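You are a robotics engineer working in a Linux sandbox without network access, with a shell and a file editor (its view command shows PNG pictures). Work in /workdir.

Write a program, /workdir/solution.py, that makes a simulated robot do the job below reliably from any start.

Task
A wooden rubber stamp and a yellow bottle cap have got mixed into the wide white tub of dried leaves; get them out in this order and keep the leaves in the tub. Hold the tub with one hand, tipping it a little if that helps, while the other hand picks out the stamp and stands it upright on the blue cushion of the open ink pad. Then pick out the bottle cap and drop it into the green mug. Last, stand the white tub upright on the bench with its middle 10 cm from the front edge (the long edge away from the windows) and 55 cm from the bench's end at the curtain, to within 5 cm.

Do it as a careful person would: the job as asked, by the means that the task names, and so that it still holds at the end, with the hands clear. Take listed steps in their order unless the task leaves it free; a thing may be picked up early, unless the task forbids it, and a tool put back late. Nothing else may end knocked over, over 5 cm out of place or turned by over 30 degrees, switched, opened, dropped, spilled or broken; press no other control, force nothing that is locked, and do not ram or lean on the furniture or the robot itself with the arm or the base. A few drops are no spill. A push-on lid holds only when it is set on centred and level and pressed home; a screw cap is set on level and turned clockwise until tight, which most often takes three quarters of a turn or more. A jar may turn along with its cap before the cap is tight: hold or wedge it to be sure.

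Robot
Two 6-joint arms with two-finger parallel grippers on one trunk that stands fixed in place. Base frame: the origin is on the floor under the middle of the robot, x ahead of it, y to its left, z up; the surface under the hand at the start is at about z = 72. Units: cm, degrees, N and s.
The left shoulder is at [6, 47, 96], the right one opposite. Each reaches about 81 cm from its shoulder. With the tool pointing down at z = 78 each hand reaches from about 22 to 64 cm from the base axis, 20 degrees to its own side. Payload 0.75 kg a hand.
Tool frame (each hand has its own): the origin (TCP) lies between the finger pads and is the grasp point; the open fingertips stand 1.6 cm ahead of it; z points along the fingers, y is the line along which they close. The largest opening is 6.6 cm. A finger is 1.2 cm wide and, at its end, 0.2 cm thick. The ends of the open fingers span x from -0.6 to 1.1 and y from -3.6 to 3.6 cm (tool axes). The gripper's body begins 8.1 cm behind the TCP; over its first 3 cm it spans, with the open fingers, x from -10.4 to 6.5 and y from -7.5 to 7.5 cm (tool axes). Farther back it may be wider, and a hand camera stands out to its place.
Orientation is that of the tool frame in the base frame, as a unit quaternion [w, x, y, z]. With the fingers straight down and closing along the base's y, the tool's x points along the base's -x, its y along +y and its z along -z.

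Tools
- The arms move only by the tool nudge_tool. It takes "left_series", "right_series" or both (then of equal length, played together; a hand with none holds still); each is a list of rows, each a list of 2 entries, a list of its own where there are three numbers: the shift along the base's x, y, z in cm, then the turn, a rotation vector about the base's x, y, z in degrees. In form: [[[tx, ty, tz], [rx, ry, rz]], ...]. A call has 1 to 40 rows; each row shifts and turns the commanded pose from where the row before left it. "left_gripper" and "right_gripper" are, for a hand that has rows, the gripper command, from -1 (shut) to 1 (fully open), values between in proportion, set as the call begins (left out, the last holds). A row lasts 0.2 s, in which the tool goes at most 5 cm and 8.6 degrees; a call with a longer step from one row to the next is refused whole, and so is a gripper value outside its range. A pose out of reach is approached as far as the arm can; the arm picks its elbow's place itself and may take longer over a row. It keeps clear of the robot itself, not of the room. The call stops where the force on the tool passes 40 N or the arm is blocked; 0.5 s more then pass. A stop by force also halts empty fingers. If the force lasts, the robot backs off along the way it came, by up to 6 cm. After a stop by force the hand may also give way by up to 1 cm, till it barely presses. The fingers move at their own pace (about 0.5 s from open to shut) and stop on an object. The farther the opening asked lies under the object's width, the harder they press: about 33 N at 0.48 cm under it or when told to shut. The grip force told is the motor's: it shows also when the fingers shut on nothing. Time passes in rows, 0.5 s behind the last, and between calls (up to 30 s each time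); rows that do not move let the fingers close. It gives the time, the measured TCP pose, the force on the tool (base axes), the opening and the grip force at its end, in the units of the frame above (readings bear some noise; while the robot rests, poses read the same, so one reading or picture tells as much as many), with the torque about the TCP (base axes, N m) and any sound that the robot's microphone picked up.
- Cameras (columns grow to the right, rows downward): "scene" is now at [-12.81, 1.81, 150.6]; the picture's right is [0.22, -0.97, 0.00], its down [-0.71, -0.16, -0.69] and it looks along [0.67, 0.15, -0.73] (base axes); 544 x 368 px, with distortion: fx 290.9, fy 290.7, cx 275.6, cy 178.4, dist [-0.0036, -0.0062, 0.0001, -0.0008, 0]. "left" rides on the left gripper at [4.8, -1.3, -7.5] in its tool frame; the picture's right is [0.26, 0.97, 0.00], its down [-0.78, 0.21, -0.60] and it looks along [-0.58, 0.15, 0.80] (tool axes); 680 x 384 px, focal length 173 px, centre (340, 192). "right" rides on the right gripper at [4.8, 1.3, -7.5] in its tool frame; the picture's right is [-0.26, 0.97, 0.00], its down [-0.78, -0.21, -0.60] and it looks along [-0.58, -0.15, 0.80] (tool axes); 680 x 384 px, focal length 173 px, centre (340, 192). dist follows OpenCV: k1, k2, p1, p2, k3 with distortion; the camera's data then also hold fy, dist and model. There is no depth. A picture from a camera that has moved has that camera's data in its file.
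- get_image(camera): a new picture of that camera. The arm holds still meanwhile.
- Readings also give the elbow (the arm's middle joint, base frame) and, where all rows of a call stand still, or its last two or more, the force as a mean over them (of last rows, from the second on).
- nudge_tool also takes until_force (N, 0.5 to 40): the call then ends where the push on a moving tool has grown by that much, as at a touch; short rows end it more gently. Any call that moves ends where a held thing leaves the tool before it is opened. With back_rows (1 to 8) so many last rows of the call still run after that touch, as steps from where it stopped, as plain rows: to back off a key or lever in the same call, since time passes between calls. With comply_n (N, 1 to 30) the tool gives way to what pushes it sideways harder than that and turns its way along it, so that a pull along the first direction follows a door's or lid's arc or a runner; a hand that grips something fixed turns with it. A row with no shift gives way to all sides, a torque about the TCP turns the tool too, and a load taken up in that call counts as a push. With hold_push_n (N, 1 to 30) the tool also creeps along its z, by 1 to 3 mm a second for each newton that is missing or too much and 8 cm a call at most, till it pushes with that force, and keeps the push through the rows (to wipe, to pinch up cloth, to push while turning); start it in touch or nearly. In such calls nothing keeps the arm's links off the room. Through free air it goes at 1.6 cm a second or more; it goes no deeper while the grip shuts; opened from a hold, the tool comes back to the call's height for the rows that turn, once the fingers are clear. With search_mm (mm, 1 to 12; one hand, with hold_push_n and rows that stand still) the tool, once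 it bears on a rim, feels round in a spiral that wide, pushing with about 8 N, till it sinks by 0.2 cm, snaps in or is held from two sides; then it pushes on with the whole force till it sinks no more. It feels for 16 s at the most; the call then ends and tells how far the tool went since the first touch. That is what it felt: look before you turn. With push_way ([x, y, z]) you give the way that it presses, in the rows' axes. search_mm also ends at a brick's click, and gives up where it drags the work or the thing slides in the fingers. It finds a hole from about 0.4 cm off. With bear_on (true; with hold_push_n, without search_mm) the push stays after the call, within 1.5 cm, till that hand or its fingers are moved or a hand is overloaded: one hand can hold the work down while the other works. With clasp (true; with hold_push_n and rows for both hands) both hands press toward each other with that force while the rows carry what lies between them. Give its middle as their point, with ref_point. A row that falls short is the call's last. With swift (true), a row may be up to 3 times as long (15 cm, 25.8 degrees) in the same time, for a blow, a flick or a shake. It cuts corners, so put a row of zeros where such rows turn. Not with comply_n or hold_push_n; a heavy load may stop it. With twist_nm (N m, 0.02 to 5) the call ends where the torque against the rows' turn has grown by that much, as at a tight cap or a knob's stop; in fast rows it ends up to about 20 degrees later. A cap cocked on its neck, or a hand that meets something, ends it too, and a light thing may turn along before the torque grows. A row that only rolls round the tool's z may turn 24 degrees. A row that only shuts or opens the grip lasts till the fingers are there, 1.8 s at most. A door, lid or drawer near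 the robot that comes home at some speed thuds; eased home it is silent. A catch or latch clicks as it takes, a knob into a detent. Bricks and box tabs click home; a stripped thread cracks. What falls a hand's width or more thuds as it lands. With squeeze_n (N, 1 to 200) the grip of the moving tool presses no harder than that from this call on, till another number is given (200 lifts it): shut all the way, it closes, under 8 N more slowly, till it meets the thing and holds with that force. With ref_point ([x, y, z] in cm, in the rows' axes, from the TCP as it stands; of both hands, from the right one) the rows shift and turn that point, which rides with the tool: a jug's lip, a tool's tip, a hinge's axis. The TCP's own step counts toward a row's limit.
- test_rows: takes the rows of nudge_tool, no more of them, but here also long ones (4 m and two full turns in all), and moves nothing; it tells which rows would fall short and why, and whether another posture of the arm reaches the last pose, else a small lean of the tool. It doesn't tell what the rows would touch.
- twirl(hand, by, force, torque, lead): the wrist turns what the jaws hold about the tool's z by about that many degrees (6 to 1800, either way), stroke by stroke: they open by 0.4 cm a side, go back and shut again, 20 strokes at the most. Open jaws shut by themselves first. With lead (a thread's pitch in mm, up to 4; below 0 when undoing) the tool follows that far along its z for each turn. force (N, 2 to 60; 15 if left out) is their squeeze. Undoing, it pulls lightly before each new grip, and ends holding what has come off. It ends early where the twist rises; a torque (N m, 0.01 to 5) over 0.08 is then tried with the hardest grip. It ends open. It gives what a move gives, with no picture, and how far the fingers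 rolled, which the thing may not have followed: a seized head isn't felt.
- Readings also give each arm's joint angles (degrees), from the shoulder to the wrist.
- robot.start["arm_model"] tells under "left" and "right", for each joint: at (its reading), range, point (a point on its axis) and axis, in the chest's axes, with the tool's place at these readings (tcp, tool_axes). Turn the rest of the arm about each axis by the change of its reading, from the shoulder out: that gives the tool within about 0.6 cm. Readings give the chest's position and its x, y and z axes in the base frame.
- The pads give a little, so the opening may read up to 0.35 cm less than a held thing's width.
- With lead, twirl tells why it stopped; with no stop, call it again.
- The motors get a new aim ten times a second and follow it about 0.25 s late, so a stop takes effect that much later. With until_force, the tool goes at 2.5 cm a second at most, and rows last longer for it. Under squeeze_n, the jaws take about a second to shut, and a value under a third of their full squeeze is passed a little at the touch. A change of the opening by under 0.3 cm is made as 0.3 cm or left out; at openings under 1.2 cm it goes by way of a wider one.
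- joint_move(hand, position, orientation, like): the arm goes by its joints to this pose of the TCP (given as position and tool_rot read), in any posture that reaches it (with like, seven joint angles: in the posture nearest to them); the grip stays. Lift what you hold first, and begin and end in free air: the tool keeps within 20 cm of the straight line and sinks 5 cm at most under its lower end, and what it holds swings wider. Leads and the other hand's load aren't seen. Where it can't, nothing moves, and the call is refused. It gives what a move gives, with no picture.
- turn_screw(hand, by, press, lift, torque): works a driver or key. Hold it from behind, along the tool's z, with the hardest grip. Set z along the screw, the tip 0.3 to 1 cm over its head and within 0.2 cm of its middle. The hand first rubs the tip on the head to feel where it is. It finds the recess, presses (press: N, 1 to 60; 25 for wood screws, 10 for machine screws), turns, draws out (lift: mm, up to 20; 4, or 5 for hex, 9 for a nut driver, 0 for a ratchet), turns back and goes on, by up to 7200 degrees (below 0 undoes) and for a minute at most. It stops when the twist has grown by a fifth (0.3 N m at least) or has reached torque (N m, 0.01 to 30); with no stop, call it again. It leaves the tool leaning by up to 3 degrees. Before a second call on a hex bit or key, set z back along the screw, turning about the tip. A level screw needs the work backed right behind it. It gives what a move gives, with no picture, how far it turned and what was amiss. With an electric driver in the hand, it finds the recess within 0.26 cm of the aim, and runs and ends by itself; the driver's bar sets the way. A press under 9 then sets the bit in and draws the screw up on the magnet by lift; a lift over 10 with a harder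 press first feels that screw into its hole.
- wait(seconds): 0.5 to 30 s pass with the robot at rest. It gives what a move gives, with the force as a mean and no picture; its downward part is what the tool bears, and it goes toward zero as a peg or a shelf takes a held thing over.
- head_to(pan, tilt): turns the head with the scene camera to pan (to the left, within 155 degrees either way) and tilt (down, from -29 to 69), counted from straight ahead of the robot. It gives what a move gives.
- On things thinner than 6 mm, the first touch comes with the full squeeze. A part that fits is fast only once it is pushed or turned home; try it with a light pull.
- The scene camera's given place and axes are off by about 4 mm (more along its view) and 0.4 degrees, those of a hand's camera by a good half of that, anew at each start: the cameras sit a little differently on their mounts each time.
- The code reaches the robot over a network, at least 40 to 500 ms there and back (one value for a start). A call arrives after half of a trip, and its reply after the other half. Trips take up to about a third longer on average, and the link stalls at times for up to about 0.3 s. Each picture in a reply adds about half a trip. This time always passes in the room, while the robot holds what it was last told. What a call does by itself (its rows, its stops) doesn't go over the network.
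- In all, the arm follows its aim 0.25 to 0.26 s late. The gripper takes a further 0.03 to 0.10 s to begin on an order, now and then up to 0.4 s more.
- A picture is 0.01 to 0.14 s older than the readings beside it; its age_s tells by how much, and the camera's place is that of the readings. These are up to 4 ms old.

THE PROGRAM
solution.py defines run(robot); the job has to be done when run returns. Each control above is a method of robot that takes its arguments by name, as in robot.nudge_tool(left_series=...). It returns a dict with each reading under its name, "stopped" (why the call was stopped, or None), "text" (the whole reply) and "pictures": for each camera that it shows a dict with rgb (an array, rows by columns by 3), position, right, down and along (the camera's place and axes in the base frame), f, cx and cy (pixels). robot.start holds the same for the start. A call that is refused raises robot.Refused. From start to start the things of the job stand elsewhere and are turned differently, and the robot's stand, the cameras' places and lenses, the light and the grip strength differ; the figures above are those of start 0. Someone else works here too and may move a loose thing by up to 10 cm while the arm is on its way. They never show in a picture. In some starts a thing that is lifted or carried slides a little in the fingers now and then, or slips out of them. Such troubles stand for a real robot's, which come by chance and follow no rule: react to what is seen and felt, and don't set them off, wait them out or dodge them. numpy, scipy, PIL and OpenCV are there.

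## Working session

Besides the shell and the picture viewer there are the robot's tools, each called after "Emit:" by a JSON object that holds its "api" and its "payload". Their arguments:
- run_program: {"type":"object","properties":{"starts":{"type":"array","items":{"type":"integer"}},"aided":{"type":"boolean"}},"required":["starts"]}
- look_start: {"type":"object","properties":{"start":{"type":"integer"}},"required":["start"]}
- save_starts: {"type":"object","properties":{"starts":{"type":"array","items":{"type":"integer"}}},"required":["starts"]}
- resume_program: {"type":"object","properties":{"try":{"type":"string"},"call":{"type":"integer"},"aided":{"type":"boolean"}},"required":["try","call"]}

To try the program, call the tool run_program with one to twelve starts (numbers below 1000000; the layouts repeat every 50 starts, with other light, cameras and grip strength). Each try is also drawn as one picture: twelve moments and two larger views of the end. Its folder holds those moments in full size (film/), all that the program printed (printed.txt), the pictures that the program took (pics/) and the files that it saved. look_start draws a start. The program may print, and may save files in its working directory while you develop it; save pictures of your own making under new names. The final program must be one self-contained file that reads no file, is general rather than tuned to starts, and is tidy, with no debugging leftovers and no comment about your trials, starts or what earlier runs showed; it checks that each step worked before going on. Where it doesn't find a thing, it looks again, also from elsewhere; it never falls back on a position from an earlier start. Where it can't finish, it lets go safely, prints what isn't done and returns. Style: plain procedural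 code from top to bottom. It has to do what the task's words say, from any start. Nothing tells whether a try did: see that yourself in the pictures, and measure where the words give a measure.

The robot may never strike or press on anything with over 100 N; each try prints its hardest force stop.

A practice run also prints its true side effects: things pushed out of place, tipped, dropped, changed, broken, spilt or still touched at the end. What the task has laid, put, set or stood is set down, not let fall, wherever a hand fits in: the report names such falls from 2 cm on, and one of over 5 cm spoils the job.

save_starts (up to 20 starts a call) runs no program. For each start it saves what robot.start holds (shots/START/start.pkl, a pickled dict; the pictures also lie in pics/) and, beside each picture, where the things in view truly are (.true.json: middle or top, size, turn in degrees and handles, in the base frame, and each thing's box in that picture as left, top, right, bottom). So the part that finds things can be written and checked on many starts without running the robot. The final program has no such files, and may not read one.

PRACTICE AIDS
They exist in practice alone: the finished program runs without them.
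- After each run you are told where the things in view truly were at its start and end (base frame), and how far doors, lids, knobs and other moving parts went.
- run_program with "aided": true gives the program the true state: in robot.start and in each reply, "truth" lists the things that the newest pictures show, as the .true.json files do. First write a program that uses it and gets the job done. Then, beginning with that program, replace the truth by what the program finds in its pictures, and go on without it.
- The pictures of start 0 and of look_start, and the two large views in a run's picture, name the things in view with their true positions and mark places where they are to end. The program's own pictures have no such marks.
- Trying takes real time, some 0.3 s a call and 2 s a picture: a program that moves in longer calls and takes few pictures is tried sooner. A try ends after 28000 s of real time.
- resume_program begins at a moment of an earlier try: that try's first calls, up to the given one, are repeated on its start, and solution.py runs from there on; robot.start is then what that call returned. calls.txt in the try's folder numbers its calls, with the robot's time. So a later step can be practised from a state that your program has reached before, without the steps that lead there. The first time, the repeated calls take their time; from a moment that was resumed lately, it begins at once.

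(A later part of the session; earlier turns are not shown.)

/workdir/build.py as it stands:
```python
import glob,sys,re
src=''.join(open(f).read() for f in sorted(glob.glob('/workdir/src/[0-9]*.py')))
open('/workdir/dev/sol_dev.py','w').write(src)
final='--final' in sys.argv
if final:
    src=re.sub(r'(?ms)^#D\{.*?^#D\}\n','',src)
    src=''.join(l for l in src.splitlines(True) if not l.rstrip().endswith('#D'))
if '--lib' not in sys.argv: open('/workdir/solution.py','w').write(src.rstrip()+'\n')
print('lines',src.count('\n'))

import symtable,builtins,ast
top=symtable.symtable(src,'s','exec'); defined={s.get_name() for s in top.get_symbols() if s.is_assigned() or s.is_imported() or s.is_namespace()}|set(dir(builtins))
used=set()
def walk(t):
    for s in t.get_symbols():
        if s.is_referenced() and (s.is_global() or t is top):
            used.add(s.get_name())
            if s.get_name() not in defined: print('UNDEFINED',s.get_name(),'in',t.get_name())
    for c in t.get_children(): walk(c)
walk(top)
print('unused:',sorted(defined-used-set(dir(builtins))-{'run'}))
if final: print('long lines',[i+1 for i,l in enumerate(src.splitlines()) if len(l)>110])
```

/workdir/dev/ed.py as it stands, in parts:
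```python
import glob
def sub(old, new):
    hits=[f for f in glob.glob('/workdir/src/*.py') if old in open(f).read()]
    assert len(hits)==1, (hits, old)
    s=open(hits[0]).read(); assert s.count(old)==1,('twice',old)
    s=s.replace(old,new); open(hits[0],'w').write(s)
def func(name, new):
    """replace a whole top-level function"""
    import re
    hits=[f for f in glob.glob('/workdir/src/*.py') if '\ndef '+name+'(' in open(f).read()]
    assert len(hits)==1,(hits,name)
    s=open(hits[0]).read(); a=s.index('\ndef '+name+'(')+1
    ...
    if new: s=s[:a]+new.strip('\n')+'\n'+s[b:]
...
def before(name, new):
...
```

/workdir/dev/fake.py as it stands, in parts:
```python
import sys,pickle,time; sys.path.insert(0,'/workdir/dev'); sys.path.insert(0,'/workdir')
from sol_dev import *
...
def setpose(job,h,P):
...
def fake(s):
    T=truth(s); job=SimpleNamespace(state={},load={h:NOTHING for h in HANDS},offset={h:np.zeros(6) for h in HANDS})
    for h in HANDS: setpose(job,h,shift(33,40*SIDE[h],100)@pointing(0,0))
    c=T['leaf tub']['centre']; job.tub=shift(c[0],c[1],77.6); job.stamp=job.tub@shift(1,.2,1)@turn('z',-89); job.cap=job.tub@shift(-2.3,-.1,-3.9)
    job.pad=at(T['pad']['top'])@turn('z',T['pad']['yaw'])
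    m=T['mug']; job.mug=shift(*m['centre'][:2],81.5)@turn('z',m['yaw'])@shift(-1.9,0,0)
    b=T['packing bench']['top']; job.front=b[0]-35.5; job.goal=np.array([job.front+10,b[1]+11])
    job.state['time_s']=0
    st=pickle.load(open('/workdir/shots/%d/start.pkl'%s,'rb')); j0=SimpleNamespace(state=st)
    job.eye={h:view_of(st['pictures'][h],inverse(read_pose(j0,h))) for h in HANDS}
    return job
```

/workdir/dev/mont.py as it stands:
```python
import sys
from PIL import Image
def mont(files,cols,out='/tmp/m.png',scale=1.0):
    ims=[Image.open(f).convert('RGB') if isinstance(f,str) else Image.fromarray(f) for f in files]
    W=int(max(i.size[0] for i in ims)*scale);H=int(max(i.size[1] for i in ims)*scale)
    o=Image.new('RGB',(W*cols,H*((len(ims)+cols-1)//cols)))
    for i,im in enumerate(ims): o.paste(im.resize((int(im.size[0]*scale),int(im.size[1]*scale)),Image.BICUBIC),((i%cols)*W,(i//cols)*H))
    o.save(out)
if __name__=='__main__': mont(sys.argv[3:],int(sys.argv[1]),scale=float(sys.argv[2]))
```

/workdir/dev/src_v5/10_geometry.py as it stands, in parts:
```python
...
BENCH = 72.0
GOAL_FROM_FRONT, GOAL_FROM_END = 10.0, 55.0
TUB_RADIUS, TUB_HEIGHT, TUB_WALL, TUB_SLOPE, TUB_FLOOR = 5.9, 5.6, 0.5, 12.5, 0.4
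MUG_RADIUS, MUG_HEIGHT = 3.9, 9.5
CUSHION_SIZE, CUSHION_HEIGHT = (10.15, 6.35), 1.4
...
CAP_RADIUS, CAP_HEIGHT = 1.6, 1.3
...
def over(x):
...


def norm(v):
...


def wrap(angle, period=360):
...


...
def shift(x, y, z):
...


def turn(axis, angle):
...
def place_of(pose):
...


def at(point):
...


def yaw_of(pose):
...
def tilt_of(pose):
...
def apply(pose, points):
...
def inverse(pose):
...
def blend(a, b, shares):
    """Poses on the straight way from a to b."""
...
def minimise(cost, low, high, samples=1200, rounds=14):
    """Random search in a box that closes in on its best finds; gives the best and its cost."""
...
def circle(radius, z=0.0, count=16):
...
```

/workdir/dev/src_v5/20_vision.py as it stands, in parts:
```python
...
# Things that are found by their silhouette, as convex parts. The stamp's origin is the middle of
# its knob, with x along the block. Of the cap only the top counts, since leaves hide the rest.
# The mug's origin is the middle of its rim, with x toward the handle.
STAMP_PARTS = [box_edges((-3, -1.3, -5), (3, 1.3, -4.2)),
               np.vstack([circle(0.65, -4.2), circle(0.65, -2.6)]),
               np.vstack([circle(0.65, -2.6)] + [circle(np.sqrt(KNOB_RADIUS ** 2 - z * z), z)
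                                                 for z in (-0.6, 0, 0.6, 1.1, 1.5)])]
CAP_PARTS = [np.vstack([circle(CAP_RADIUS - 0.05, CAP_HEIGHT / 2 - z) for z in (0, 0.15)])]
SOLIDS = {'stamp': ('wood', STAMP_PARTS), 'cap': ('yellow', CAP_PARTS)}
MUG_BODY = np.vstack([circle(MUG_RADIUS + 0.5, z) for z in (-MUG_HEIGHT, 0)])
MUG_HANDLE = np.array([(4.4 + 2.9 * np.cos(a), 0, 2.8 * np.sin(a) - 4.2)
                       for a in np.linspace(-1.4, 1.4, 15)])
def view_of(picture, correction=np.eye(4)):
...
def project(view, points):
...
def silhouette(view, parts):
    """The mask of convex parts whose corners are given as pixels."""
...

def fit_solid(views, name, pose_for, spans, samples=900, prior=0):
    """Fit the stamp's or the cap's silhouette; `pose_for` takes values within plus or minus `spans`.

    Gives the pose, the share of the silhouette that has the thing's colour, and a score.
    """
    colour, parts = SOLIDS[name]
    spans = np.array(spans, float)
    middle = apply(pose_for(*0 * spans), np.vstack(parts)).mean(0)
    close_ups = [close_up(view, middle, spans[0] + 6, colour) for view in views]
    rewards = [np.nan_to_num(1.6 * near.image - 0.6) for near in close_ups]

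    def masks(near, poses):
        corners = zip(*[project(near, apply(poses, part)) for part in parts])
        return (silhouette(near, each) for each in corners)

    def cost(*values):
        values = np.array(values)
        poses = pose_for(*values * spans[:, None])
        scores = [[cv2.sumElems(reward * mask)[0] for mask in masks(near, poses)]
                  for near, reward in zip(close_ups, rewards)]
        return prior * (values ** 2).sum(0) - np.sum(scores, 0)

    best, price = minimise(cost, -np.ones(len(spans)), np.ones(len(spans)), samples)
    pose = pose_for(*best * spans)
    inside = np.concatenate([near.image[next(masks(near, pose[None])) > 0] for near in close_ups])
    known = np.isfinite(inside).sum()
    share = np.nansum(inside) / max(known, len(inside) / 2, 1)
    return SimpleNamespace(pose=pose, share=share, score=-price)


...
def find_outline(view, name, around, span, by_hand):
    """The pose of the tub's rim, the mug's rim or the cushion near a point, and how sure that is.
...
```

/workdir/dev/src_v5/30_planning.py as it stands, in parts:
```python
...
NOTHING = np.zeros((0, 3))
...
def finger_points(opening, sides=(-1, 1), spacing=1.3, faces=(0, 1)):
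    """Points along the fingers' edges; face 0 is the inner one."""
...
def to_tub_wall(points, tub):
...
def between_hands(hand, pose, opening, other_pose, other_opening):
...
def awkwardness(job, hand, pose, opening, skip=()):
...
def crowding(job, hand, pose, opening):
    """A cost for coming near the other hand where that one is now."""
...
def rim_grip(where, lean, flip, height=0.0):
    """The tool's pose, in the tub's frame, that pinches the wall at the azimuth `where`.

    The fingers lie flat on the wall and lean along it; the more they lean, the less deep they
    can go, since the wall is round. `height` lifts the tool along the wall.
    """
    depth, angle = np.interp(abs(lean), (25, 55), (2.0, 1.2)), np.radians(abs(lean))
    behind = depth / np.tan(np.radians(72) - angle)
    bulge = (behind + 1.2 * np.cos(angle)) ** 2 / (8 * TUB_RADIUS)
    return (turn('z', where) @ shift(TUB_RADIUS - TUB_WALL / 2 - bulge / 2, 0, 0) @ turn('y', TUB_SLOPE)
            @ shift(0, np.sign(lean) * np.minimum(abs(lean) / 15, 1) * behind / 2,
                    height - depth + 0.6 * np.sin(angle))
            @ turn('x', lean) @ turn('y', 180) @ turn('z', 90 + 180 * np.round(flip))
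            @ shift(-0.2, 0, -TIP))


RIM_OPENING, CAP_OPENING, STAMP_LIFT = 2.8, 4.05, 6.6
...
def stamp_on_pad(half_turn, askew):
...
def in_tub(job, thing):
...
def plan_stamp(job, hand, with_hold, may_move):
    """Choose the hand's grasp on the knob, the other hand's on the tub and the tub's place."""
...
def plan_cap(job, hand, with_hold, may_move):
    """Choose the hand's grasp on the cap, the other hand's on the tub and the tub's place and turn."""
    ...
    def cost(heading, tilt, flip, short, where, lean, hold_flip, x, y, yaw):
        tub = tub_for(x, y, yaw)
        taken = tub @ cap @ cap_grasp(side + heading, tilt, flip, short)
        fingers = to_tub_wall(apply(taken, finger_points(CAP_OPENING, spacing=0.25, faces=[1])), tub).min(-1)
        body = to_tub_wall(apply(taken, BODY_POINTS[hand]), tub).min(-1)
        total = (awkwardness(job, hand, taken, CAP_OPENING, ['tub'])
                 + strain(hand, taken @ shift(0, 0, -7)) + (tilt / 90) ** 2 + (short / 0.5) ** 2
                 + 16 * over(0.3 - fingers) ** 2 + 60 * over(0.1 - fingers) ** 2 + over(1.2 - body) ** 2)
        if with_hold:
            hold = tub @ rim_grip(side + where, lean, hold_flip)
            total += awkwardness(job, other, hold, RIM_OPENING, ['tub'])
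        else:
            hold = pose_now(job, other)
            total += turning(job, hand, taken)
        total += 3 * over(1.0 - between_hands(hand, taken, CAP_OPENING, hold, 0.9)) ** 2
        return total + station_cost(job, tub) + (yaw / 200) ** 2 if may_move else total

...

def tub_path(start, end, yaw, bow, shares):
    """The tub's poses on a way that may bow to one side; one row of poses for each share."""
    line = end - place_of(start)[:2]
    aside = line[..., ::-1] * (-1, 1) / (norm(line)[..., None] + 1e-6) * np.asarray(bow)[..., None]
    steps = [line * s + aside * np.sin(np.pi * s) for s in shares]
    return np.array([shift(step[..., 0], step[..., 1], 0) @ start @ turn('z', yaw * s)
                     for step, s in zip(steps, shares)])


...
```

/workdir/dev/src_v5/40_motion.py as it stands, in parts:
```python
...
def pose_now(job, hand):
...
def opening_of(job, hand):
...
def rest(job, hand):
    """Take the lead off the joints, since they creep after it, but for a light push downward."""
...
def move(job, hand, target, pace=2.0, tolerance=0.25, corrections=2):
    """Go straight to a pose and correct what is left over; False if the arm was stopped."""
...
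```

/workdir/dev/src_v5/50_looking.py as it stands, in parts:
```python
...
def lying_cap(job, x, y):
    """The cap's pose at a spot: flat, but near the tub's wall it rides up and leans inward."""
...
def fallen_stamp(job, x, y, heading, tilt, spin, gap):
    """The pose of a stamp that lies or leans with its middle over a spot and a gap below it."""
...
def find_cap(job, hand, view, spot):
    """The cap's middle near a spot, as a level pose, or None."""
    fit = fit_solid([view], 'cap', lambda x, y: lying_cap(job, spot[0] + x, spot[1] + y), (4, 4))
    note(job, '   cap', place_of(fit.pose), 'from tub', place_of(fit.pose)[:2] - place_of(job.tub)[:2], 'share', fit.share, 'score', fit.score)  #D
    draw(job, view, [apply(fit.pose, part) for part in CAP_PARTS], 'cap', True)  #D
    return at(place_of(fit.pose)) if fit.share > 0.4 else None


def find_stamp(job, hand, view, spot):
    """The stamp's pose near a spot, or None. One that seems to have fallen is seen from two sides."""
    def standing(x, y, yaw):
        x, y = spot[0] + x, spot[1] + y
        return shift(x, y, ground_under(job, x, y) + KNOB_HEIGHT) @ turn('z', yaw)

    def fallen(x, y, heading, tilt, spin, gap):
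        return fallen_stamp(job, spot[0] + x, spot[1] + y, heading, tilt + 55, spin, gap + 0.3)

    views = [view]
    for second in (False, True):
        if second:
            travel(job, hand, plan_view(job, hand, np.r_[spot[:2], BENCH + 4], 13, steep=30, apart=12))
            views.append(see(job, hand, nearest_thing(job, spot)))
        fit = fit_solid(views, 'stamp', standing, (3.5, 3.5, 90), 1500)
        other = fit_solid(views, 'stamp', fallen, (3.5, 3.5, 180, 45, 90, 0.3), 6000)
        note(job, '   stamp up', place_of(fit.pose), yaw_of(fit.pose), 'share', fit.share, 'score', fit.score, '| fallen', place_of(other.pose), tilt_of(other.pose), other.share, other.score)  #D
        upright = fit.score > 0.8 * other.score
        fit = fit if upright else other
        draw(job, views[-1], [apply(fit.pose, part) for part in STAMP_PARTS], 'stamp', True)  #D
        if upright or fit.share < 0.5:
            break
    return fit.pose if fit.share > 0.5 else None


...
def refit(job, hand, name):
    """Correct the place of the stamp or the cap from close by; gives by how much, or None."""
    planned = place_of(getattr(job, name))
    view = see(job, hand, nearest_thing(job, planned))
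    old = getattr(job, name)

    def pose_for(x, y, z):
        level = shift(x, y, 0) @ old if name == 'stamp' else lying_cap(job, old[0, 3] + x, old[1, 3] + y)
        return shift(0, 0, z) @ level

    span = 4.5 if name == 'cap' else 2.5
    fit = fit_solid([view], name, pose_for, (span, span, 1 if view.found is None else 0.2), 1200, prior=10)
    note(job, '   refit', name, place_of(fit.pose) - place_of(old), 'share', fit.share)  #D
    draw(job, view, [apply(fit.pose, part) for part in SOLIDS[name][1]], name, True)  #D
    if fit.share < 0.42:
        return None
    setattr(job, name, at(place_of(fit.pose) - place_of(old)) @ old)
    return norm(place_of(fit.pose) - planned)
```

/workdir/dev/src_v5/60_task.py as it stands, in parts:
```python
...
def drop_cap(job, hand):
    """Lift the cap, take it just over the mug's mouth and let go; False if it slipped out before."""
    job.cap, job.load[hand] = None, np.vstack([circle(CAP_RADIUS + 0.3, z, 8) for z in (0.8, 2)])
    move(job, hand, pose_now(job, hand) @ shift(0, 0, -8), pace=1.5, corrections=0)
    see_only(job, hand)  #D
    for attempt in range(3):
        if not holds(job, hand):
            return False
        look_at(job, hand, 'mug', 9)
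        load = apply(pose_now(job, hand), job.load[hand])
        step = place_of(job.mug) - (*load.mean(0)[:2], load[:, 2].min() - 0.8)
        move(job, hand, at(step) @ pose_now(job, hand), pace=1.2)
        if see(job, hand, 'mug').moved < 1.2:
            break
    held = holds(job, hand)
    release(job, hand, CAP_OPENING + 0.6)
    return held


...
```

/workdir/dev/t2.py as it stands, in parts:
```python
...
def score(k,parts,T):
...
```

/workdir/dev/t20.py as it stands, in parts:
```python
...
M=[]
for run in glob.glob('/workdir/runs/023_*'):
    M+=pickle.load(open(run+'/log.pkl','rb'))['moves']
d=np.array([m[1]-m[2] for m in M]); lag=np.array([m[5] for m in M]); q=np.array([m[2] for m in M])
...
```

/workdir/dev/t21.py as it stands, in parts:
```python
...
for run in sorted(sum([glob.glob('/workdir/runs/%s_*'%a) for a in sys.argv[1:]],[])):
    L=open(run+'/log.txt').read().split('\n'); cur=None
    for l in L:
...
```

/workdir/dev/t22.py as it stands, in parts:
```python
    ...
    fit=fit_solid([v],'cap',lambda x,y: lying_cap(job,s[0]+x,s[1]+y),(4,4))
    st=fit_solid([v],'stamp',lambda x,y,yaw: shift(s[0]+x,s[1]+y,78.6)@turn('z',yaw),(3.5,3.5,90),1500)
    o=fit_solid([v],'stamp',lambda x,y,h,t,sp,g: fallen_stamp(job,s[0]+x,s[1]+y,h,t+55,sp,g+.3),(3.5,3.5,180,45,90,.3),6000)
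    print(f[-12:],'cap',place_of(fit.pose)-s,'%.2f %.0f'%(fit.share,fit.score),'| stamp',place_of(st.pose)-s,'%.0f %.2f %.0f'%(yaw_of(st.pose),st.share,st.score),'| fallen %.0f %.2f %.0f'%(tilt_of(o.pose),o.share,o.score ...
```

```bash
cd /workdir && python - <<'EOF'
import sys; sys.path.insert(0,'/workdir/dev')
from ed import *
sub('''def fit_solid(views, name, pose_for, spans, samples=900, prior=0):
    """Fit the stamp's or the cap's silhouette; `pose_for` takes values within plus or minus `spans`.

    Gives the pose, the share of the silhouette that has the thing's colour, and a score.
''','''def fit_solid(views, name, pose_for, spans, samples=900, prior=0, covered=False):
    """Fit the stamp's or the cap's silhouette; `pose_for` takes values within plus or minus `spans`.

    Other colours in the silhouette count against it, but little where leaves may have covered it.
    Gives the pose, the share of the silhouette that has the thing's colour, and a score.
''')
sub('''    rewards = [np.nan_to_num(1.6 * near.image - 0.6) for near in close_ups]
''','''    against = 0.1 if covered else 0.6
    rewards = [np.nan_to_num(near.image - against * (1 - near.image)) for near in close_ups]
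''')
EOF
python build.py --lib; cat > dev/t23.py <<'EOF'
import sys,glob,json,re; sys.path.insert(0,'/workdir/dev')
from fake import *
from mont import mont
job=fake(30); job.drawn=[]; job.pictures=[]
cases=[]
for f in sorted(glob.glob('runs/035_start30/pics/*_left.png'))[2::3]+sorted(glob.glob('runs/034_start30/pics/*_left.png'))[3::2]:
    p=json.load(open(f[:-3]+'json')); p['rgb']=cv2.imread(f)[...,::-1].copy()
    for n in ('cap','stamp'): cases.append((f[5:8]+f[-13:-9],n,p,np.array([44,6.5])))
for run in sorted(glob.glob('runs/023_*')+glob.glob('runs/033_*')+glob.glob('runs/028_start2[123]')):
    D=pickle.load(open(run+'/log.pkl','rb'))['pictures']; pic=None; tub=None
    for l in open(run+'/log.txt'):
        w=l.replace('[',' ').replace(']',' ').split()
        if len(w)<3: continue
        if w[1:3]==['survey','tub'] and float(w[-1])>.5: tub=np.array([float(w[3]),float(w[4])])
        if w[1]=='see': pic=int(w[5]) if w[3]=='tub' else None
        if pic and (w[1]=='cap' or w[1:3]==['stamp','up']):
            cases.append((run[5:8]+'_'+run[-2:]+'_%d'%pic,w[1],D[pic],tub)); pic=None
ims=[]
for label,name,p,around in cases:
    v=view_of(p)
    tub,sh=find_outline(v,'tub',around,4,True)
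    job.tub=shift(*place_of(tub)[:2],77.6); v.camera=job.tub@inverse(tub@turn('z',-yaw_of(tub)))@v.camera
    s=place_of(job.tub); fits=[]
    for cov in (False,True):
        if name=='cap': fits.append(fit_solid([v],'cap',lambda x,y: lying_cap(job,s[0]+x,s[1]+y),(4,4),covered=cov))
        else: fits.append(fit_solid([v],'stamp',lambda x,y,yaw: shift(s[0]+x,s[1]+y,78.6)@turn('z',yaw),(3.5,3.5,90),1500,covered=cov))
    a,b=fits; d=norm(place_of(a.pose)-place_of(b.pose)); dy=wrap(yaw_of(a.pose)-yaw_of(b.pose),180)*(name=='stamp')
    extra=''
    if name=='stamp':
        o=fit_solid([v],'stamp',lambda x,y,h,t,sp,g: fallen_stamp(job,s[0]+x,s[1]+y,h,t+55,sp,g+.3),(3.5,3.5,180,45,90,.3),6000,covered=True); extra='ratio %.2f tilt %.0f'%(b.score/o.score,tilt_of(o.pose))
    odd=d>.25 or abs(dy)>6
    if odd or name=='stamp': print(label,name,'d %.2f dyaw %.0f'%(d,dy),place_of(b.pose)-s,'%.2f %.2f'%(a.share,b.share),extra)
    if odd:
        u=project(v,s-(0,0,3)); im=cv2.resize(cv2.getRectSubPix(v.rgb,(130,130),(float(u[0]),float(u[1]))),None,fx=3,fy=3,interpolation=cv2.INTER_CUBIC)
        for fit,c in ((a,(255,0,0)),(b,(0,255,255))):
            for part in SOLIDS[name][1]:
                cv2.polylines(im,[cv2.convexHull(np.int32((project(v,apply(fit.pose,part))-u+65)*3))],True,c,1,cv2.LINE_AA)
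        cv2.putText(im,label,(4,24),0,.8,(255,255,0),2); ims.append(im)
while len(ims)%5: ims.append(0*ims[0])
cv2.imwrite('/tmp/m.png',cv2.resize(np.vstack([np.hstack(ims[i:i+5]) for i in range(0,len(ims),5)])[...,::-1],None,fx=.75,fy=.75,interpolation=cv2.INTER_AREA))
EOF
python dev/t23.py
```

```text
lines 1582
unused: []
035/040 cap d 1.83 dyaw -0 [-3.  -0.2 -3.8] 0.18 0.24 
035/040 stamp d 0.08 dyaw 1 [0.8 0.2 1. ] 0.59 0.59 ratio 1.08 tilt 10
035/047 stamp d 0.06 dyaw -0 [0.9 0.2 1. ] 0.62 0.61 ratio 1.08 tilt 10
035/054 cap d 1.16 dyaw 0 [-2.4 -0.5 -4.5] 0.33 0.32 
035/054 stamp d 0.02 dyaw 1 [1.2 0.3 1. ] 0.62 0.61 ratio 1.08 tilt 10
034/041 stamp d 0.03 dyaw 2 [1.1 0.1 1. ] 0.62 0.61 ratio 1.08 tilt 10
034/045 stamp d 0.05 dyaw -0 [1.  0.5 1. ] 0.60 0.60 ratio 1.09 tilt 10
034/050 stamp d 0.03 dyaw 1 [1.  0.5 1. ] 0.55 0.55 ratio 1.08 tilt 10
034/056 stamp d 0.08 dyaw 1 [1.  0.5 1. ] 0.62 0.61 ratio 1.08 tilt 12
023_10_2 stamp d 0.06 dyaw 2 [1.  0.2 1. ] 0.95 0.93 ratio 1.04 tilt 10
023_10_9 stamp d 0.07 dyaw 2 [ 1.  -0.3  1. ] 0.76 0.75 ratio 1.07 tilt 10
023_11_2 stamp d 0.04 dyaw 0 [1.1 0.2 1. ] 0.97 0.94 ratio 1.05 tilt 10
023_12_2 stamp d 0.02 dyaw -1 [1.1 0.1 1. ] 0.97 0.97 ratio 1.04 tilt 10
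023_18_2 stamp d 0.03 dyaw -1 [1.1 0.1 1. ] 0.96 0.96 ratio 1.04 tilt 10
023_19_2 stamp d 0.05 dyaw 4 [1.1 0.1 1. ] 0.99 0.98 ratio 1.00 tilt 10
023_19_9 stamp d 0.05 dyaw -0 [ 0.8 -0.1  1. ] 0.75 0.74 ratio 1.05 tilt 19
023_20_2 stamp d 0.01 dyaw -1 [1.1 0.1 1. ] 0.96 0.96 ratio 1.06 tilt 10
023_20_9 stamp d 0.08 dyaw 59 [ 1.2 -0.1  1. ] 0.71 0.67 ratio 1.06 tilt 12
028_21_2 stamp d 0.03 dyaw 0 [1.1 0.1 1. ] 0.94 0.93 ratio 1.04 tilt 10
028_21_9 stamp d 0.10 dyaw 45 [ 1.5 -0.1  1. ] 0.62 0.58 ratio 1.03 tilt 10
028_21_20 stamp d 0.11 dyaw 2 [-1.9  0.   1. ] 0.94 0.93 ratio 0.73 tilt 40
028_21_21 stamp d 0.25 dyaw 1 [-2.2 -0.   1. ] 0.70 0.69 ratio 0.81 tilt 40
028_22_2 stamp d 0.02 dyaw 0 [1.1 0.2 1. ] 0.97 0.97 ratio 1.01 tilt 15
028_22_13 stamp d 0.01 dyaw -1 [2.5 0.4 1. ] 0.78 0.78 ratio 0.71 tilt 42
028_22_14 stamp d 0.02 dyaw 2 [3. 1. 1.] 0.88 0.88 ratio 0.78 tilt 39
028_22_56 cap d 0.81 dyaw 0 [-2.6 -2.9 -2.8] 0.00 0.00 
028_23_2 stamp d 0.05 dyaw 3 [1.1 0.1 1. ] 0.83 0.83 ratio 1.02 tilt 10
028_23_6 stamp d 0.02 dyaw -1 [1.1 0.1 1. ] 0.96 0.96 ratio 1.05 tilt 10
028_23_13 stamp d 0.02 dyaw 2 [ 1.  -0.3  1. ] 0.74 0.73 ratio 1.06 tilt 10
028_23_24 stamp d 0.04 dyaw -1 [1.2 0.  1. ] 0.73 0.72 ratio 1.05 tilt 10
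033_26_2 stamp d 0.06 dyaw -0 [1.1 0.1 1. ] 0.96 0.96 ratio 1.04 tilt 10
033_26_9 stamp d 0.04 dyaw 3 [1.2 0.1 1. ] 0.69 0.67 ratio 1.07 tilt 10
033_27_2 stamp d 0.00 dyaw 0 [1.1 0.1 1. ] 0.95 0.95 ratio 1.03 tilt 10
033_28_2 stamp d 0.08 dyaw 2 [1.  0.2 1. ] 0.97 0.96 ratio 1.03 tilt 10
033_29_2 stamp d 0.04 dyaw 1 [1.1 0.2 1. ] 0.96 0.95 ratio 1.04 tilt 10
033_30_2 stamp d 0.04 dyaw -2 [1.1 0.2 1. ] 0.93 0.92 ratio 1.06 tilt 10
033_30_18 cap d 1.97 dyaw -0 [-1.2 -2.2 -4.5] 0.84 0.45 
033_31_2 stamp d 0.06 dyaw 1 [1.1 0.1 1. ] 0.97 0.96 ratio 1.04 tilt 10
033_31_9 stamp d 0.01 dyaw -1 [ 1.6 -0.1  1. ] 0.81 0.81 ratio 0.97 tilt 10
```

View /tmp/m.png

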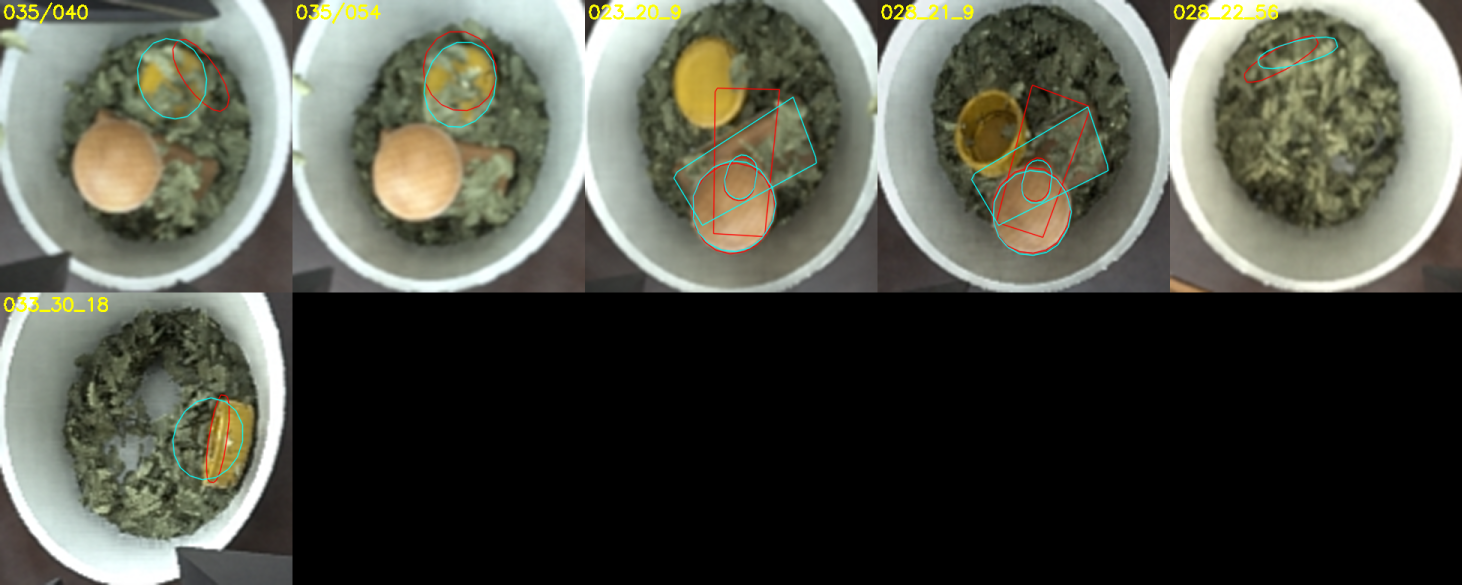

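```bash
cd /workdir && cat > dev/e5.py <<'EOF'
import sys; sys.path.insert(0,'/workdir/dev')
from ed import *
sub('''CAP_PARTS = [np.vstack([circle(CAP_RADIUS - 0.05, CAP_HEIGHT / 2 - z) for z in (0, 0.15)])]''',
    '''CAP_PARTS = [np.vstack([circle(CAP_RADIUS - 0.05, z * CAP_HEIGHT) for z in (-0.5, 0.5)])]''')
sub('''# its knob, with x along the block. Of the cap only the top counts, since leaves hide the rest.
# The mug's origin is the middle of its rim, with x toward the handle.''','''# its knob, with x along the block; the mug's is the middle of its rim, with x toward the handle.''')
sub('''TUB_RADIUS, TUB_HEIGHT, TUB_WALL, TUB_SLOPE, TUB_FLOOR = 5.9, 5.6, 0.5, 12.5, 0.4
''','''TUB_RADIUS, TUB_HEIGHT, TUB_WALL, TUB_SLOPE = 5.9, 5.6, 0.5, 12.5
TUB_FLOOR, LEAF_LEVEL = 0.4, 1.5
''')
sub('samples=900, prior=0, covered=False):','samples=900, prior=0, in_leaves=False):')
sub('''    Other colours in the silhouette count against it, but little where leaves may have covered it.
''','''    Leaves hide what lies under their level and may cover some of the rest, so that among them
    other colours count little against a fit.
''')
sub('''    against = 0.1 if covered else 0.6
''','''    against, lowest = (0.12, BENCH + LEAF_LEVEL) if in_leaves else (0.6, 0)
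''')
sub('''        corners = zip(*[project(near, apply(poses, part)) for part in parts])
        return (silhouette(near, each) for each in corners)
''','''        corners = [np.maximum(apply(poses, part), (-np.inf, -np.inf, lowest)) for part in parts]
        return (silhouette(near, each) for each in zip(*[project(near, part) for part in corners]))
''')
sub('''    return SimpleNamespace(pose=pose, share=share, score=-price)''','''    return SimpleNamespace(pose=pose, share=share, score=-price,
                           good=share > (LEAST_SHARE[name] if in_leaves else 0.45))''')
sub('''SOLIDS = {'stamp': ('wood', STAMP_PARTS), 'cap': ('yellow', CAP_PARTS)}
''','''SOLIDS = {'stamp': ('wood', STAMP_PARTS), 'cap': ('yellow', CAP_PARTS)}
LEAST_SHARE = {'stamp': 0.3, 'cap': 0.06}   # of its silhouette, that has to show among the leaves
''')
sub('''    Gives the pose, the share of the silhouette that has the thing's colour, and a score.
''','''    Gives the pose, a score, and whether enough of the silhouette has the thing's colour.
''')
sub('''    fit = fit_solid([view], 'cap', lambda x, y: lying_cap(job, spot[0] + x, spot[1] + y), (4, 4))
''','''    fit = fit_solid([view], 'cap', lambda x, y: lying_cap(job, spot[0] + x, spot[1] + y), (4, 4),
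                    in_leaves=in_tub(job, at(spot)))
''')
sub("return at(place_of(fit.pose)) if fit.share > 0.4 else None","return at(place_of(fit.pose)) if fit.good else None")
sub('''    views = [view]
    for second''','''    views, in_leaves = [view], in_tub(job, at(spot))
    for second''')
sub("(3.5, 3.5, 90), 1500)","(3.5, 3.5, 90), 1500, in_leaves=in_leaves)")
sub("(3.5, 3.5, 180, 45, 90, 0.3), 6000)","(3.5, 3.5, 180, 45, 90, 0.3), 6000, in_leaves=in_leaves)")
sub("upright = fit.score > 0.8 * other.score","upright = fit.score > (0.88 if in_leaves else 0.8) * other.score or tilt_of(other.pose) < 15")
sub('''        if upright or fit.share < 0.5:
            break
    return fit.pose if fit.share > 0.5 else None''','''        if upright or not fit.good:
            break
    return fit.pose if fit.good else None''')
sub('''(span, span, 1 if view.found is None else 0.2), 1200, prior=10)''','''(span, span, 1 if view.found is None else 0.2), 1200, prior=10,
                    in_leaves=in_tub(job, old))''')
sub("    if fit.share < 0.42:\n","    if not fit.good:\n")
# rim grip
sub("np.minimum(abs(lean) / 15, 1) * behind / 2,","np.minimum(abs(lean) / 15, 1) * behind / 4,")
# way out
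sub('''        total += 3 * over(1.0 - between_hands(hand, taken, CAP_OPENING, hold, 0.9)) ** 2
''','''        gaps = [between_hands(hand, taken @ shift(0, 0, -back), CAP_OPENING, hold, 0.7) for back in (0, 3)]
        total += 4 * over(1.1 - np.minimum(*gaps)) ** 2
''')
before('tub_path','''
def plan_lift(job, hand):
    """The end of a straight way up out of the tub that keeps off its wall and off the other hand."""
    start, opening = pose_now(job, hand), opening_of(job, hand)
    shares = np.array([[0.15], [0.3], [0.5], [0.75], [1]])

    def cost(x, y):
        poses = shift(x * shares, y * shares, 7.5 * shares) @ start
        return (3 * awkwardness(job, hand, poses, opening, ['bench']) + crowding(job, hand, poses, opening)
                + (x * x + y * y) / 100).sum(0)

    return shift(*minimise(cost, (-8, -8), (8, 8), 200, 8)[0], 7.5) @ start
''')
sub("    move(job, hand, pose_now(job, hand) @ shift(0, 0, -8), pace=1.5, corrections=0)\n","    move(job, hand, plan_lift(job, hand), pace=1.0, corrections=0)\n")
EOF
python dev/e5.py && python build.py --lib && sed -i 's/covered=/in_leaves=/g' dev/t23.py && python dev/t23.py | grep -v "stamp d 0.[01]. dyaw -\?[0-5] "; grep -h "stamp up" runs/02[23]_*/log.txt runs/033_*/log.txt | awk '{gsub(/[][]/,""); if ($6<78.0 || $6>79) printf "%.2f/%.2f/%.0f ", $9, $11/$NF, $17}'; cat dev/t13.py
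```

```text
lines 1601
unused: []
035/054 stamp d 0.20 dyaw 21 [1.  0.4 1. ] 0.62 0.61 ratio 1.09 tilt 10
023_11_15 cap d 0.27 dyaw -0 [-2.4 -0.6 -4.5] 0.75 0.77 
023_20_9 stamp d 0.10 dyaw 62 [ 1.2 -0.   1. ] 0.71 0.66 ratio 1.06 tilt 11
023_20_29 cap d 0.32 dyaw 0 [ 1.1  1.5 -4.5] 0.76 0.79 
028_21_9 stamp d 0.09 dyaw 45 [ 1.5 -0.1  1. ] 0.62 0.58 ratio 1.02 tilt 10
028_22_56 cap d 8.29 dyaw 0 [ 1.9  1.6 -4.5] 0.00 0.00 
033_27_30 cap d 0.27 dyaw -0 [-0.2  0.7 -4.5] 0.86 0.88 
0.82/1.19/100 0.85/1.18/100 0.84/1.20/10 0.80/1.05/100 0.82/1.12/10 0.87/1.19/100 0.87/1.18/10 0.85/1.00/99 0.85/1.09/10 0.85/1.09/100 0.84/1.08/99 0.85/1.16/10 0.84/1.09/10 0.83/0.97/35 0.85/1.21/19 0.82/1.14/100 0.81/1.16/10 0.84/1.14/10 0.83/1.16/10 0.83/1.12/10 0.83/1.18/10 0.85/1.08/100 0.85/1.09/10 0.84/0.99/100 0.84/1.09/10 0.83/0.78/30 0.81/1.01/17 0.86/1.00/100 0.86/1.03/100 0.86/1.12/10 0.85/1.18/10 0.87/1.07/10 0.87/1.11/10 0.84/1.19/10 0.83/1.15/10 0.80/1.02/100 0.82/0.90/11 0.84/1.00/99 0.84/1.00/100 from fake import *
import sol_dev
for s in (0,10,12,14,17):
    job=fake(s); job.state['left_width']=job.state['right_width']=2.8
    p=plan_stamp(job,'left',True,True); sh=p.tub@inverse(job.tub); job.tub=p.tub; job.stamp=sh@job.stamp
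    t=time.time(); plan_glance(job,'right',job.tub@rim_grip(*p.grip),'tub',5); out=LINES[-1]+' %.1fs'%(time.time()-t)
    job.stamp=None; job.load['left']=apply(inverse(p.grasp),STAMP_POINTS)
    place=plan_placing(job,'left',p.grasp); plan_glance(job,'left',job.pad@place@p.grasp,'pad',4); out+=LINES[-1]
    job.load['left']=NOTHING; job.stamp=job.pad@place
    print(s,'%.1f'%p.price,out)
    for r,a in ((2.3,180),(1.5,90),(0.4,40),(3.4,0)):
        c=place_of(job.tub)[:2]+r*np.array([np.cos(np.radians(a)),np.sin(np.radians(a))])
        job.cap=at(place_of(lying_cap(job,*c))); t=time.time()
        q=plan_cap(job,'right',True,True); t=time.time()-t
        T=q.tub@inverse(job.tub); tk=at(place_of(T@job.cap))@turn('z',q.yaw)@q.grasp; H=q.tub@rim_grip(*q.grip)
        old=job.tub; job.tub=q.tub; plan_glance(job,'left',H,'tub',5); job.tub=old
        print('    r',r,'price %.1f'%q.price,q.best[:7],'f %.2f g %.2f'%(to_tub_wall(apply(tk,finger_points(CAP_OPENING,spacing=.25)),q.tub).min(),between_hands('right',tk,CAP_OPENING,H,.9)),LINES[-1][8:],'%.1fs'%t)
```

View /tmp/m.png

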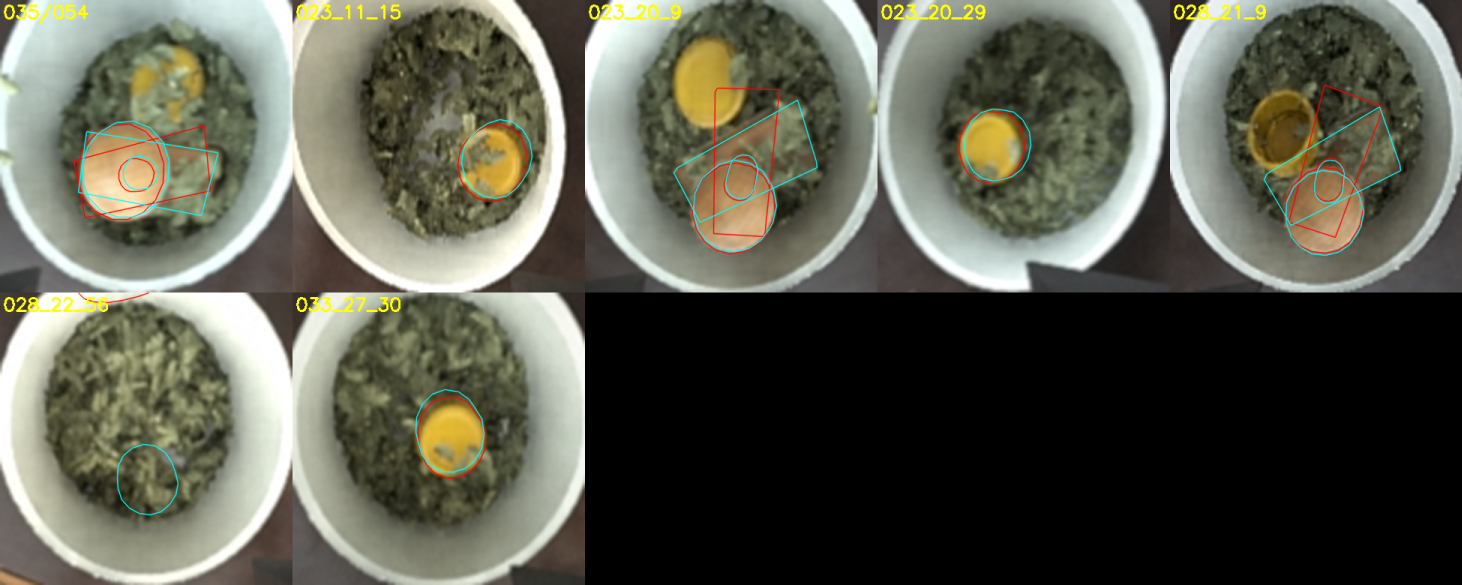

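```bash
cd /workdir && sed -i 's/(4,4))/(4,4),in_leaves=True)/; s/90),1500)/90),1500,in_leaves=True)/; s/.3),6000)/.3),6000,in_leaves=True)/' dev/t22.py && python dev/t22.py; sed -i "s/if odd or name=='stamp'/if name=='cap' and ('035' in label or '034' in label or '_30_' in label)/" dev/t23.py; python dev/t23.py; cd dev && python t13.py
```

```text
035_left.png cap [-2.2 -0.1 -4.5] 0.95 399 | stamp [1.1 0.1 1. ] -89 0.94 719 | fallen 10 0.81 668
037_left.png cap [-2.3 -0.  -4.5] 0.93 395 | stamp [1.  0.1 1. ] 89 0.89 670 | fallen 10 0.75 625
040_left.png cap [-2.5 -0.2 -4.5] 0.23 58 | stamp [0.8 0.2 1. ] -87 0.59 398 | fallen 10 0.55 367
042_left.png cap [-2.5 -0.2 -4.5] 0.31 93 | stamp [0.8 0.2 1. ] -86 0.59 397 | fallen 10 0.54 365
044_left.png cap [-2.5 -0.2 -4.5] 0.32 97 | stamp [0.9 0.2 1. ] -80 0.61 409 | fallen 10 0.57 378
047_left.png cap [-2.4 -0.2 -4.5] 0.31 89 | stamp [0.9 0.2 1. ] -83 0.61 406 | fallen 10 0.57 371
049_left.png cap [-2.6 -0.3 -4.4] 0.32 101 | stamp [0.9 0.2 1. ] -83 0.59 395 | fallen 10 0.56 363
051_left.png cap [-2.5 -0.2 -4.5] 0.33 102 | stamp [0.9 0.2 1. ] -82 0.59 395 | fallen 10 0.56 364
054_left.png cap [-2.4 -0.5 -4.5] 0.33 98 | stamp [1.1 0.3 1. ] -50 0.61 397 | fallen 10 0.58 366
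056_left.png cap [-2.4 -0.5 -4.5] 0.32 97 | stamp [1.  0.4 1. ] -74 0.60 391 | fallen 10 0.58 364
035/040 cap d 0.08 dyaw -0 [-2.5 -0.2 -4.5] 0.22 0.23 
035/047 cap d 0.14 dyaw 0 [-2.5 -0.3 -4.5] 0.29 0.31 
035/054 cap d 0.14 dyaw 0 [-2.4 -0.5 -4.5] 0.31 0.33 
034/041 cap d 0.24 dyaw 0 [-2.9 -2.2 -3.1] 0.69 0.67 
034/045 cap d 0.24 dyaw -0 [-1.3 -3.4 -3.1] 0.72 0.70 
034/050 cap d 0.23 dyaw -0 [-1.  -3.5 -3.1] 0.72 0.71 
034/056 cap d 0.24 dyaw -0 [-0.9 -3.3 -3.3] 0.71 0.70 
033_30_18 cap d 0.05 dyaw -0 [-2.  -3.1 -3.1] 0.69 0.68 
033_30_25 cap d 0.05 dyaw -0 [-1.7  2.8 -3.5] 0.74 0.74 Traceback (most recent call last):
  File "/workdir/dev/t13.py", line 4, in <module>
    job=fake(s); job.state['left_width']=job.state['right_width']=2.8
  File "/workdir/dev/fake.py", line 11, in fake
    c=T['leaf tub']['centre']; job.tub=shift(c[0],c[1],77.6); job.stamp=job.tub@shift(1,.2,1)@turn('z',-89); job.cap=job.tub@shift(-2.3,-.1,-3.9)
      ~^^^^^^^^^^^^
KeyError: 'leaf tub'
```

```bash
cd /workdir && cat > dev/t24.py <<'EOF'
import sys; sys.path.insert(0,'/workdir/dev')
from fake import *
for s in (0,10,12,14,17,30):
    job=fake(s); job.state['left_width']=job.state['right_width']=2.8
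    p=plan_stamp(job,'left',True,True); sh=p.tub@inverse(job.tub); job.tub=p.tub; job.stamp=sh@job.stamp
    job.stamp=job.pad@stamp_on_pad(0,0)
    print(s,'%.1f'%p.price)
    for r,a in ((2.3,180),(1.5,90),(0.4,40),(3.4,0)):
        c=place_of(job.tub)[:2]+r*np.array([np.cos(np.radians(a)),np.sin(np.radians(a))])
        job.cap=at(place_of(lying_cap(job,*c))); t=time.time()
        q=plan_cap(job,'right',True,True); t=time.time()-t
        T=q.tub@inverse(job.tub); tk=at(place_of(T@job.cap))@turn('z',q.yaw)@q.grasp; H=q.tub@rim_grip(*q.grip)
        old=job.tub,dict(job.state); job.tub=q.tub; setpose(job,'left',H); setpose(job,'right',tk); job.state['left_width']=.5; job.state['right_width']=3.0
        job.load['right']=np.vstack([circle(CAP_RADIUS + 0.3, z, 8) for z in (0.8, 2)])
        E=plan_lift(job,'right'); W=blend(tk,E,np.array([0,.2,.4,.7,1])); job.load['right']=NOTHING
        job.tub,job.state=old
        print('    r',r,'price %.1f'%q.price,q.best[:7],'f %.2f g %.2f'%(to_tub_wall(apply(tk,finger_points(CAP_OPENING,spacing=.25)),q.tub).min(),between_hands('right',tk,CAP_OPENING,H,.6)),'%.1fs'%t,'lift',between_hands('right',W,3.0,H,.5),to_tub_wall(apply(W,finger_points(3.0,spacing=.25)),q.tub).min(-1))
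EOF
python dev/t24.py
```

```text
0 1.4
    r 2.3 price 0.5 [  7.3  20.3   0.7   0.  -14.7 -54.8   0.4] f 0.32 g 1.09 2.4s lift [1.1 2.  2.2 2.7 4.1] [0.7 1.1 1.6 2.2 3. ]
    r 1.5 price 0.2 [  5.   17.4   0.9   0.  -13.9 -53.7   0.4] f 0.33 g 1.09 2.5s lift [1.1 2.  2.1 2.8 4.2] [0.7 1.1 1.5 2.  2.9]
    r 0.4 price 0.5 [ 36.1  11.2   0.7  -0.1  21.  -48.7   0.2] f 0.20 g 0.91 2.4s lift [0.9 1.8 2.1 3.1 4.6] [0.5 0.8 0.9 1.1 2.7]
    r 3.4 price 0.6 [  2.5  33.9   0.8   0.1  -9.3 -53.6   0.3] f 0.30 g 1.11 2.5s lift [1.1 1.9 2.3 3.1 4.5] [0.6 1.4 2.  2.9 4.1]
10 1.0
    r 2.3 price 0.2 [ -0.2  23.3   0.9   0.  -16.5 -49.5   0.4] f 0.30 g 1.08 2.5s lift [1.1 2.  2.2 2.6 3.9] [0.6 1.1 1.6 2.3 3.1]
    r 1.5 price 0.1 [  5.3  17.7   0.8   0.  -12.8 -52.5   0.5] f 0.30 g 1.10 2.5s lift [1.1 2.  2.1 2.8 4.1] [0.6 1.1 1.5 2.1 2.9]
    r 0.4 price 0.4 [ 45.    9.8   1.   -0.1  27.2 -53.5   0. ] f 0.23 g 0.90 2.4s lift [0.9 1.7 2.1 3.  4.5] [0.6 0.8 0.9 1.1 2.7]
    r 3.4 price 0.2 [  0.   31.7   0.8   0.1 -14.2 -42.9   0.1] f 0.28 g 1.11 2.3s lift [1.1 1.4 1.6 2.7 4.2] [0.5 0.7 0.6 1.6 4. ]
12 0.7
    r 2.3 price 0.5 [ -0.5  23.2   0.9  -0.  -17.3 -50.2   0.5] f 0.30 g 1.08 2.4s lift [1.1 2.  2.1 2.5 3.6] [0.6 1.2 1.7 2.5 3.3]
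    r 1.5 price 0.4 [  7.2  17.9   0.7  -0.   -9.5 -49.2   0.4] f 0.28 g 1.03 2.3s lift [1.  1.9 2.1 2.7 4. ] [0.6 1.1 1.5 2.  2.8]
    r 0.4 price 0.6 [ 32.3  10.9   0.6  -0.   17.1 -49.3   0.1] f 0.22 g 0.90 2.2s lift [0.9 1.8 2.1 3.1 4.6] [0.5 0.8 1.  1.1 2.7]
    r 3.4 price 0.6 [  1.5  30.4   0.7   0.1 -14.  -52.4   0.2] f 0.30 g 1.01 2.2s lift [1.  1.9 2.  2.7 3.9] [0.5 1.8 2.4 3.3 4.3]
14 0.8
    r 2.3 price 0.3 [ -1.5  22.5   0.5   0.  -20.5 -54.5   0.3] f 0.31 g 1.11 2.1s lift [1.1 2.  2.2 2.7 4.1] [0.6 1.2 1.7 2.4 3.2]
    r 1.5 price 0.1 [  5.5  17.7   0.9   0.  -13.1 -53.5   0.4] f 0.30 g 1.12 2.2s lift [1.1 2.  2.1 2.7 4.1] [0.6 1.1 1.5 2.1 2.9]
    r 0.4 price 1.1 [180.    9.3   0.9  -0.3 163.4 -56.4   0.1] f 0.20 g 0.90 2.3s lift [0.9 1.8 2.1 3.  4.5] [0.5 0.7 0.9 1.1 2.7]
    r 3.4 price 0.5 [  0.7  33.1   0.7   0.1 -11.3 -42.3   0. ] f 0.29 g 1.11 2.3s lift [1.1 1.9 2.1 2.7 4.2] [0.5 1.4 1.8 2.4 3.9]
17 0.7
    r 2.3 price 0.2 [  1.6  22.2   1.    0.  -21.1 -57.5   0.4] f 0.32 g 1.10 2.3s lift [1.1 2.1 2.3 2.8 4.1] [0.7 1.1 1.6 2.3 3.1]
    r 1.5 price 0.0 [ 11.2  15.9   0.7   0.   -9.7 -55.5   0.4] f 0.29 g 1.07 2.2s lift [1.1 1.9 2.2 2.9 4.3] [0.7 1.  1.3 1.8 2.8]
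    r 0.4 price 0.3 [  0.5  11.8   0.6   0.1 -17.5 -57.3   0.3] f 0.25 g 0.97 2.2s lift [1.  1.8 2.2 3.  4.5] [0.6 0.8 1.  1.3 2.7]
    r 3.4 price 0.2 [  0.9  32.7   0.6   0.1 -12.7 -53.2   0. ] f 0.30 g 1.09 2.2s lift [1.1 1.8 2.3 3.1 4.7] [0.5 1.5 2.  2.8 4.1]
30 0.5
    r 2.3 price 0.4 [  6.   20.1   0.8   0.  -16.3 -56.3   0.5] f 0.37 g 1.09 2.2s lift [1.1 1.8 2.2 2.8 4.2] [0.7 1.1 1.5 2.1 2.9]
    r 1.5 price 0.2 [  0.1  19.    0.7  -0.  -16.9 -52.    0.5] f 0.30 g 1.09 2.2s lift [1.1 2.  2.1 2.7 4. ] [0.6 1.1 1.6 2.2 3. ]
    r 0.4 price 0.3 [  6.4  12.1   0.8  -0.  -10.6 -54.5   0.4] f 0.26 g 0.98 2.2s lift [1.  1.9 2.2 3.  4.4] [0.6 0.9 1.1 1.4 2.7]
    r 3.4 price 0.5 [  0.1  32.4   0.6   0.1 -11.9 -39.3   0.2] f 0.29 g 1.11 2.1s lift [1.1 1.5 1.9 3.3 4.9] [0.5 1.4 1.8 2.5 3.9]
```

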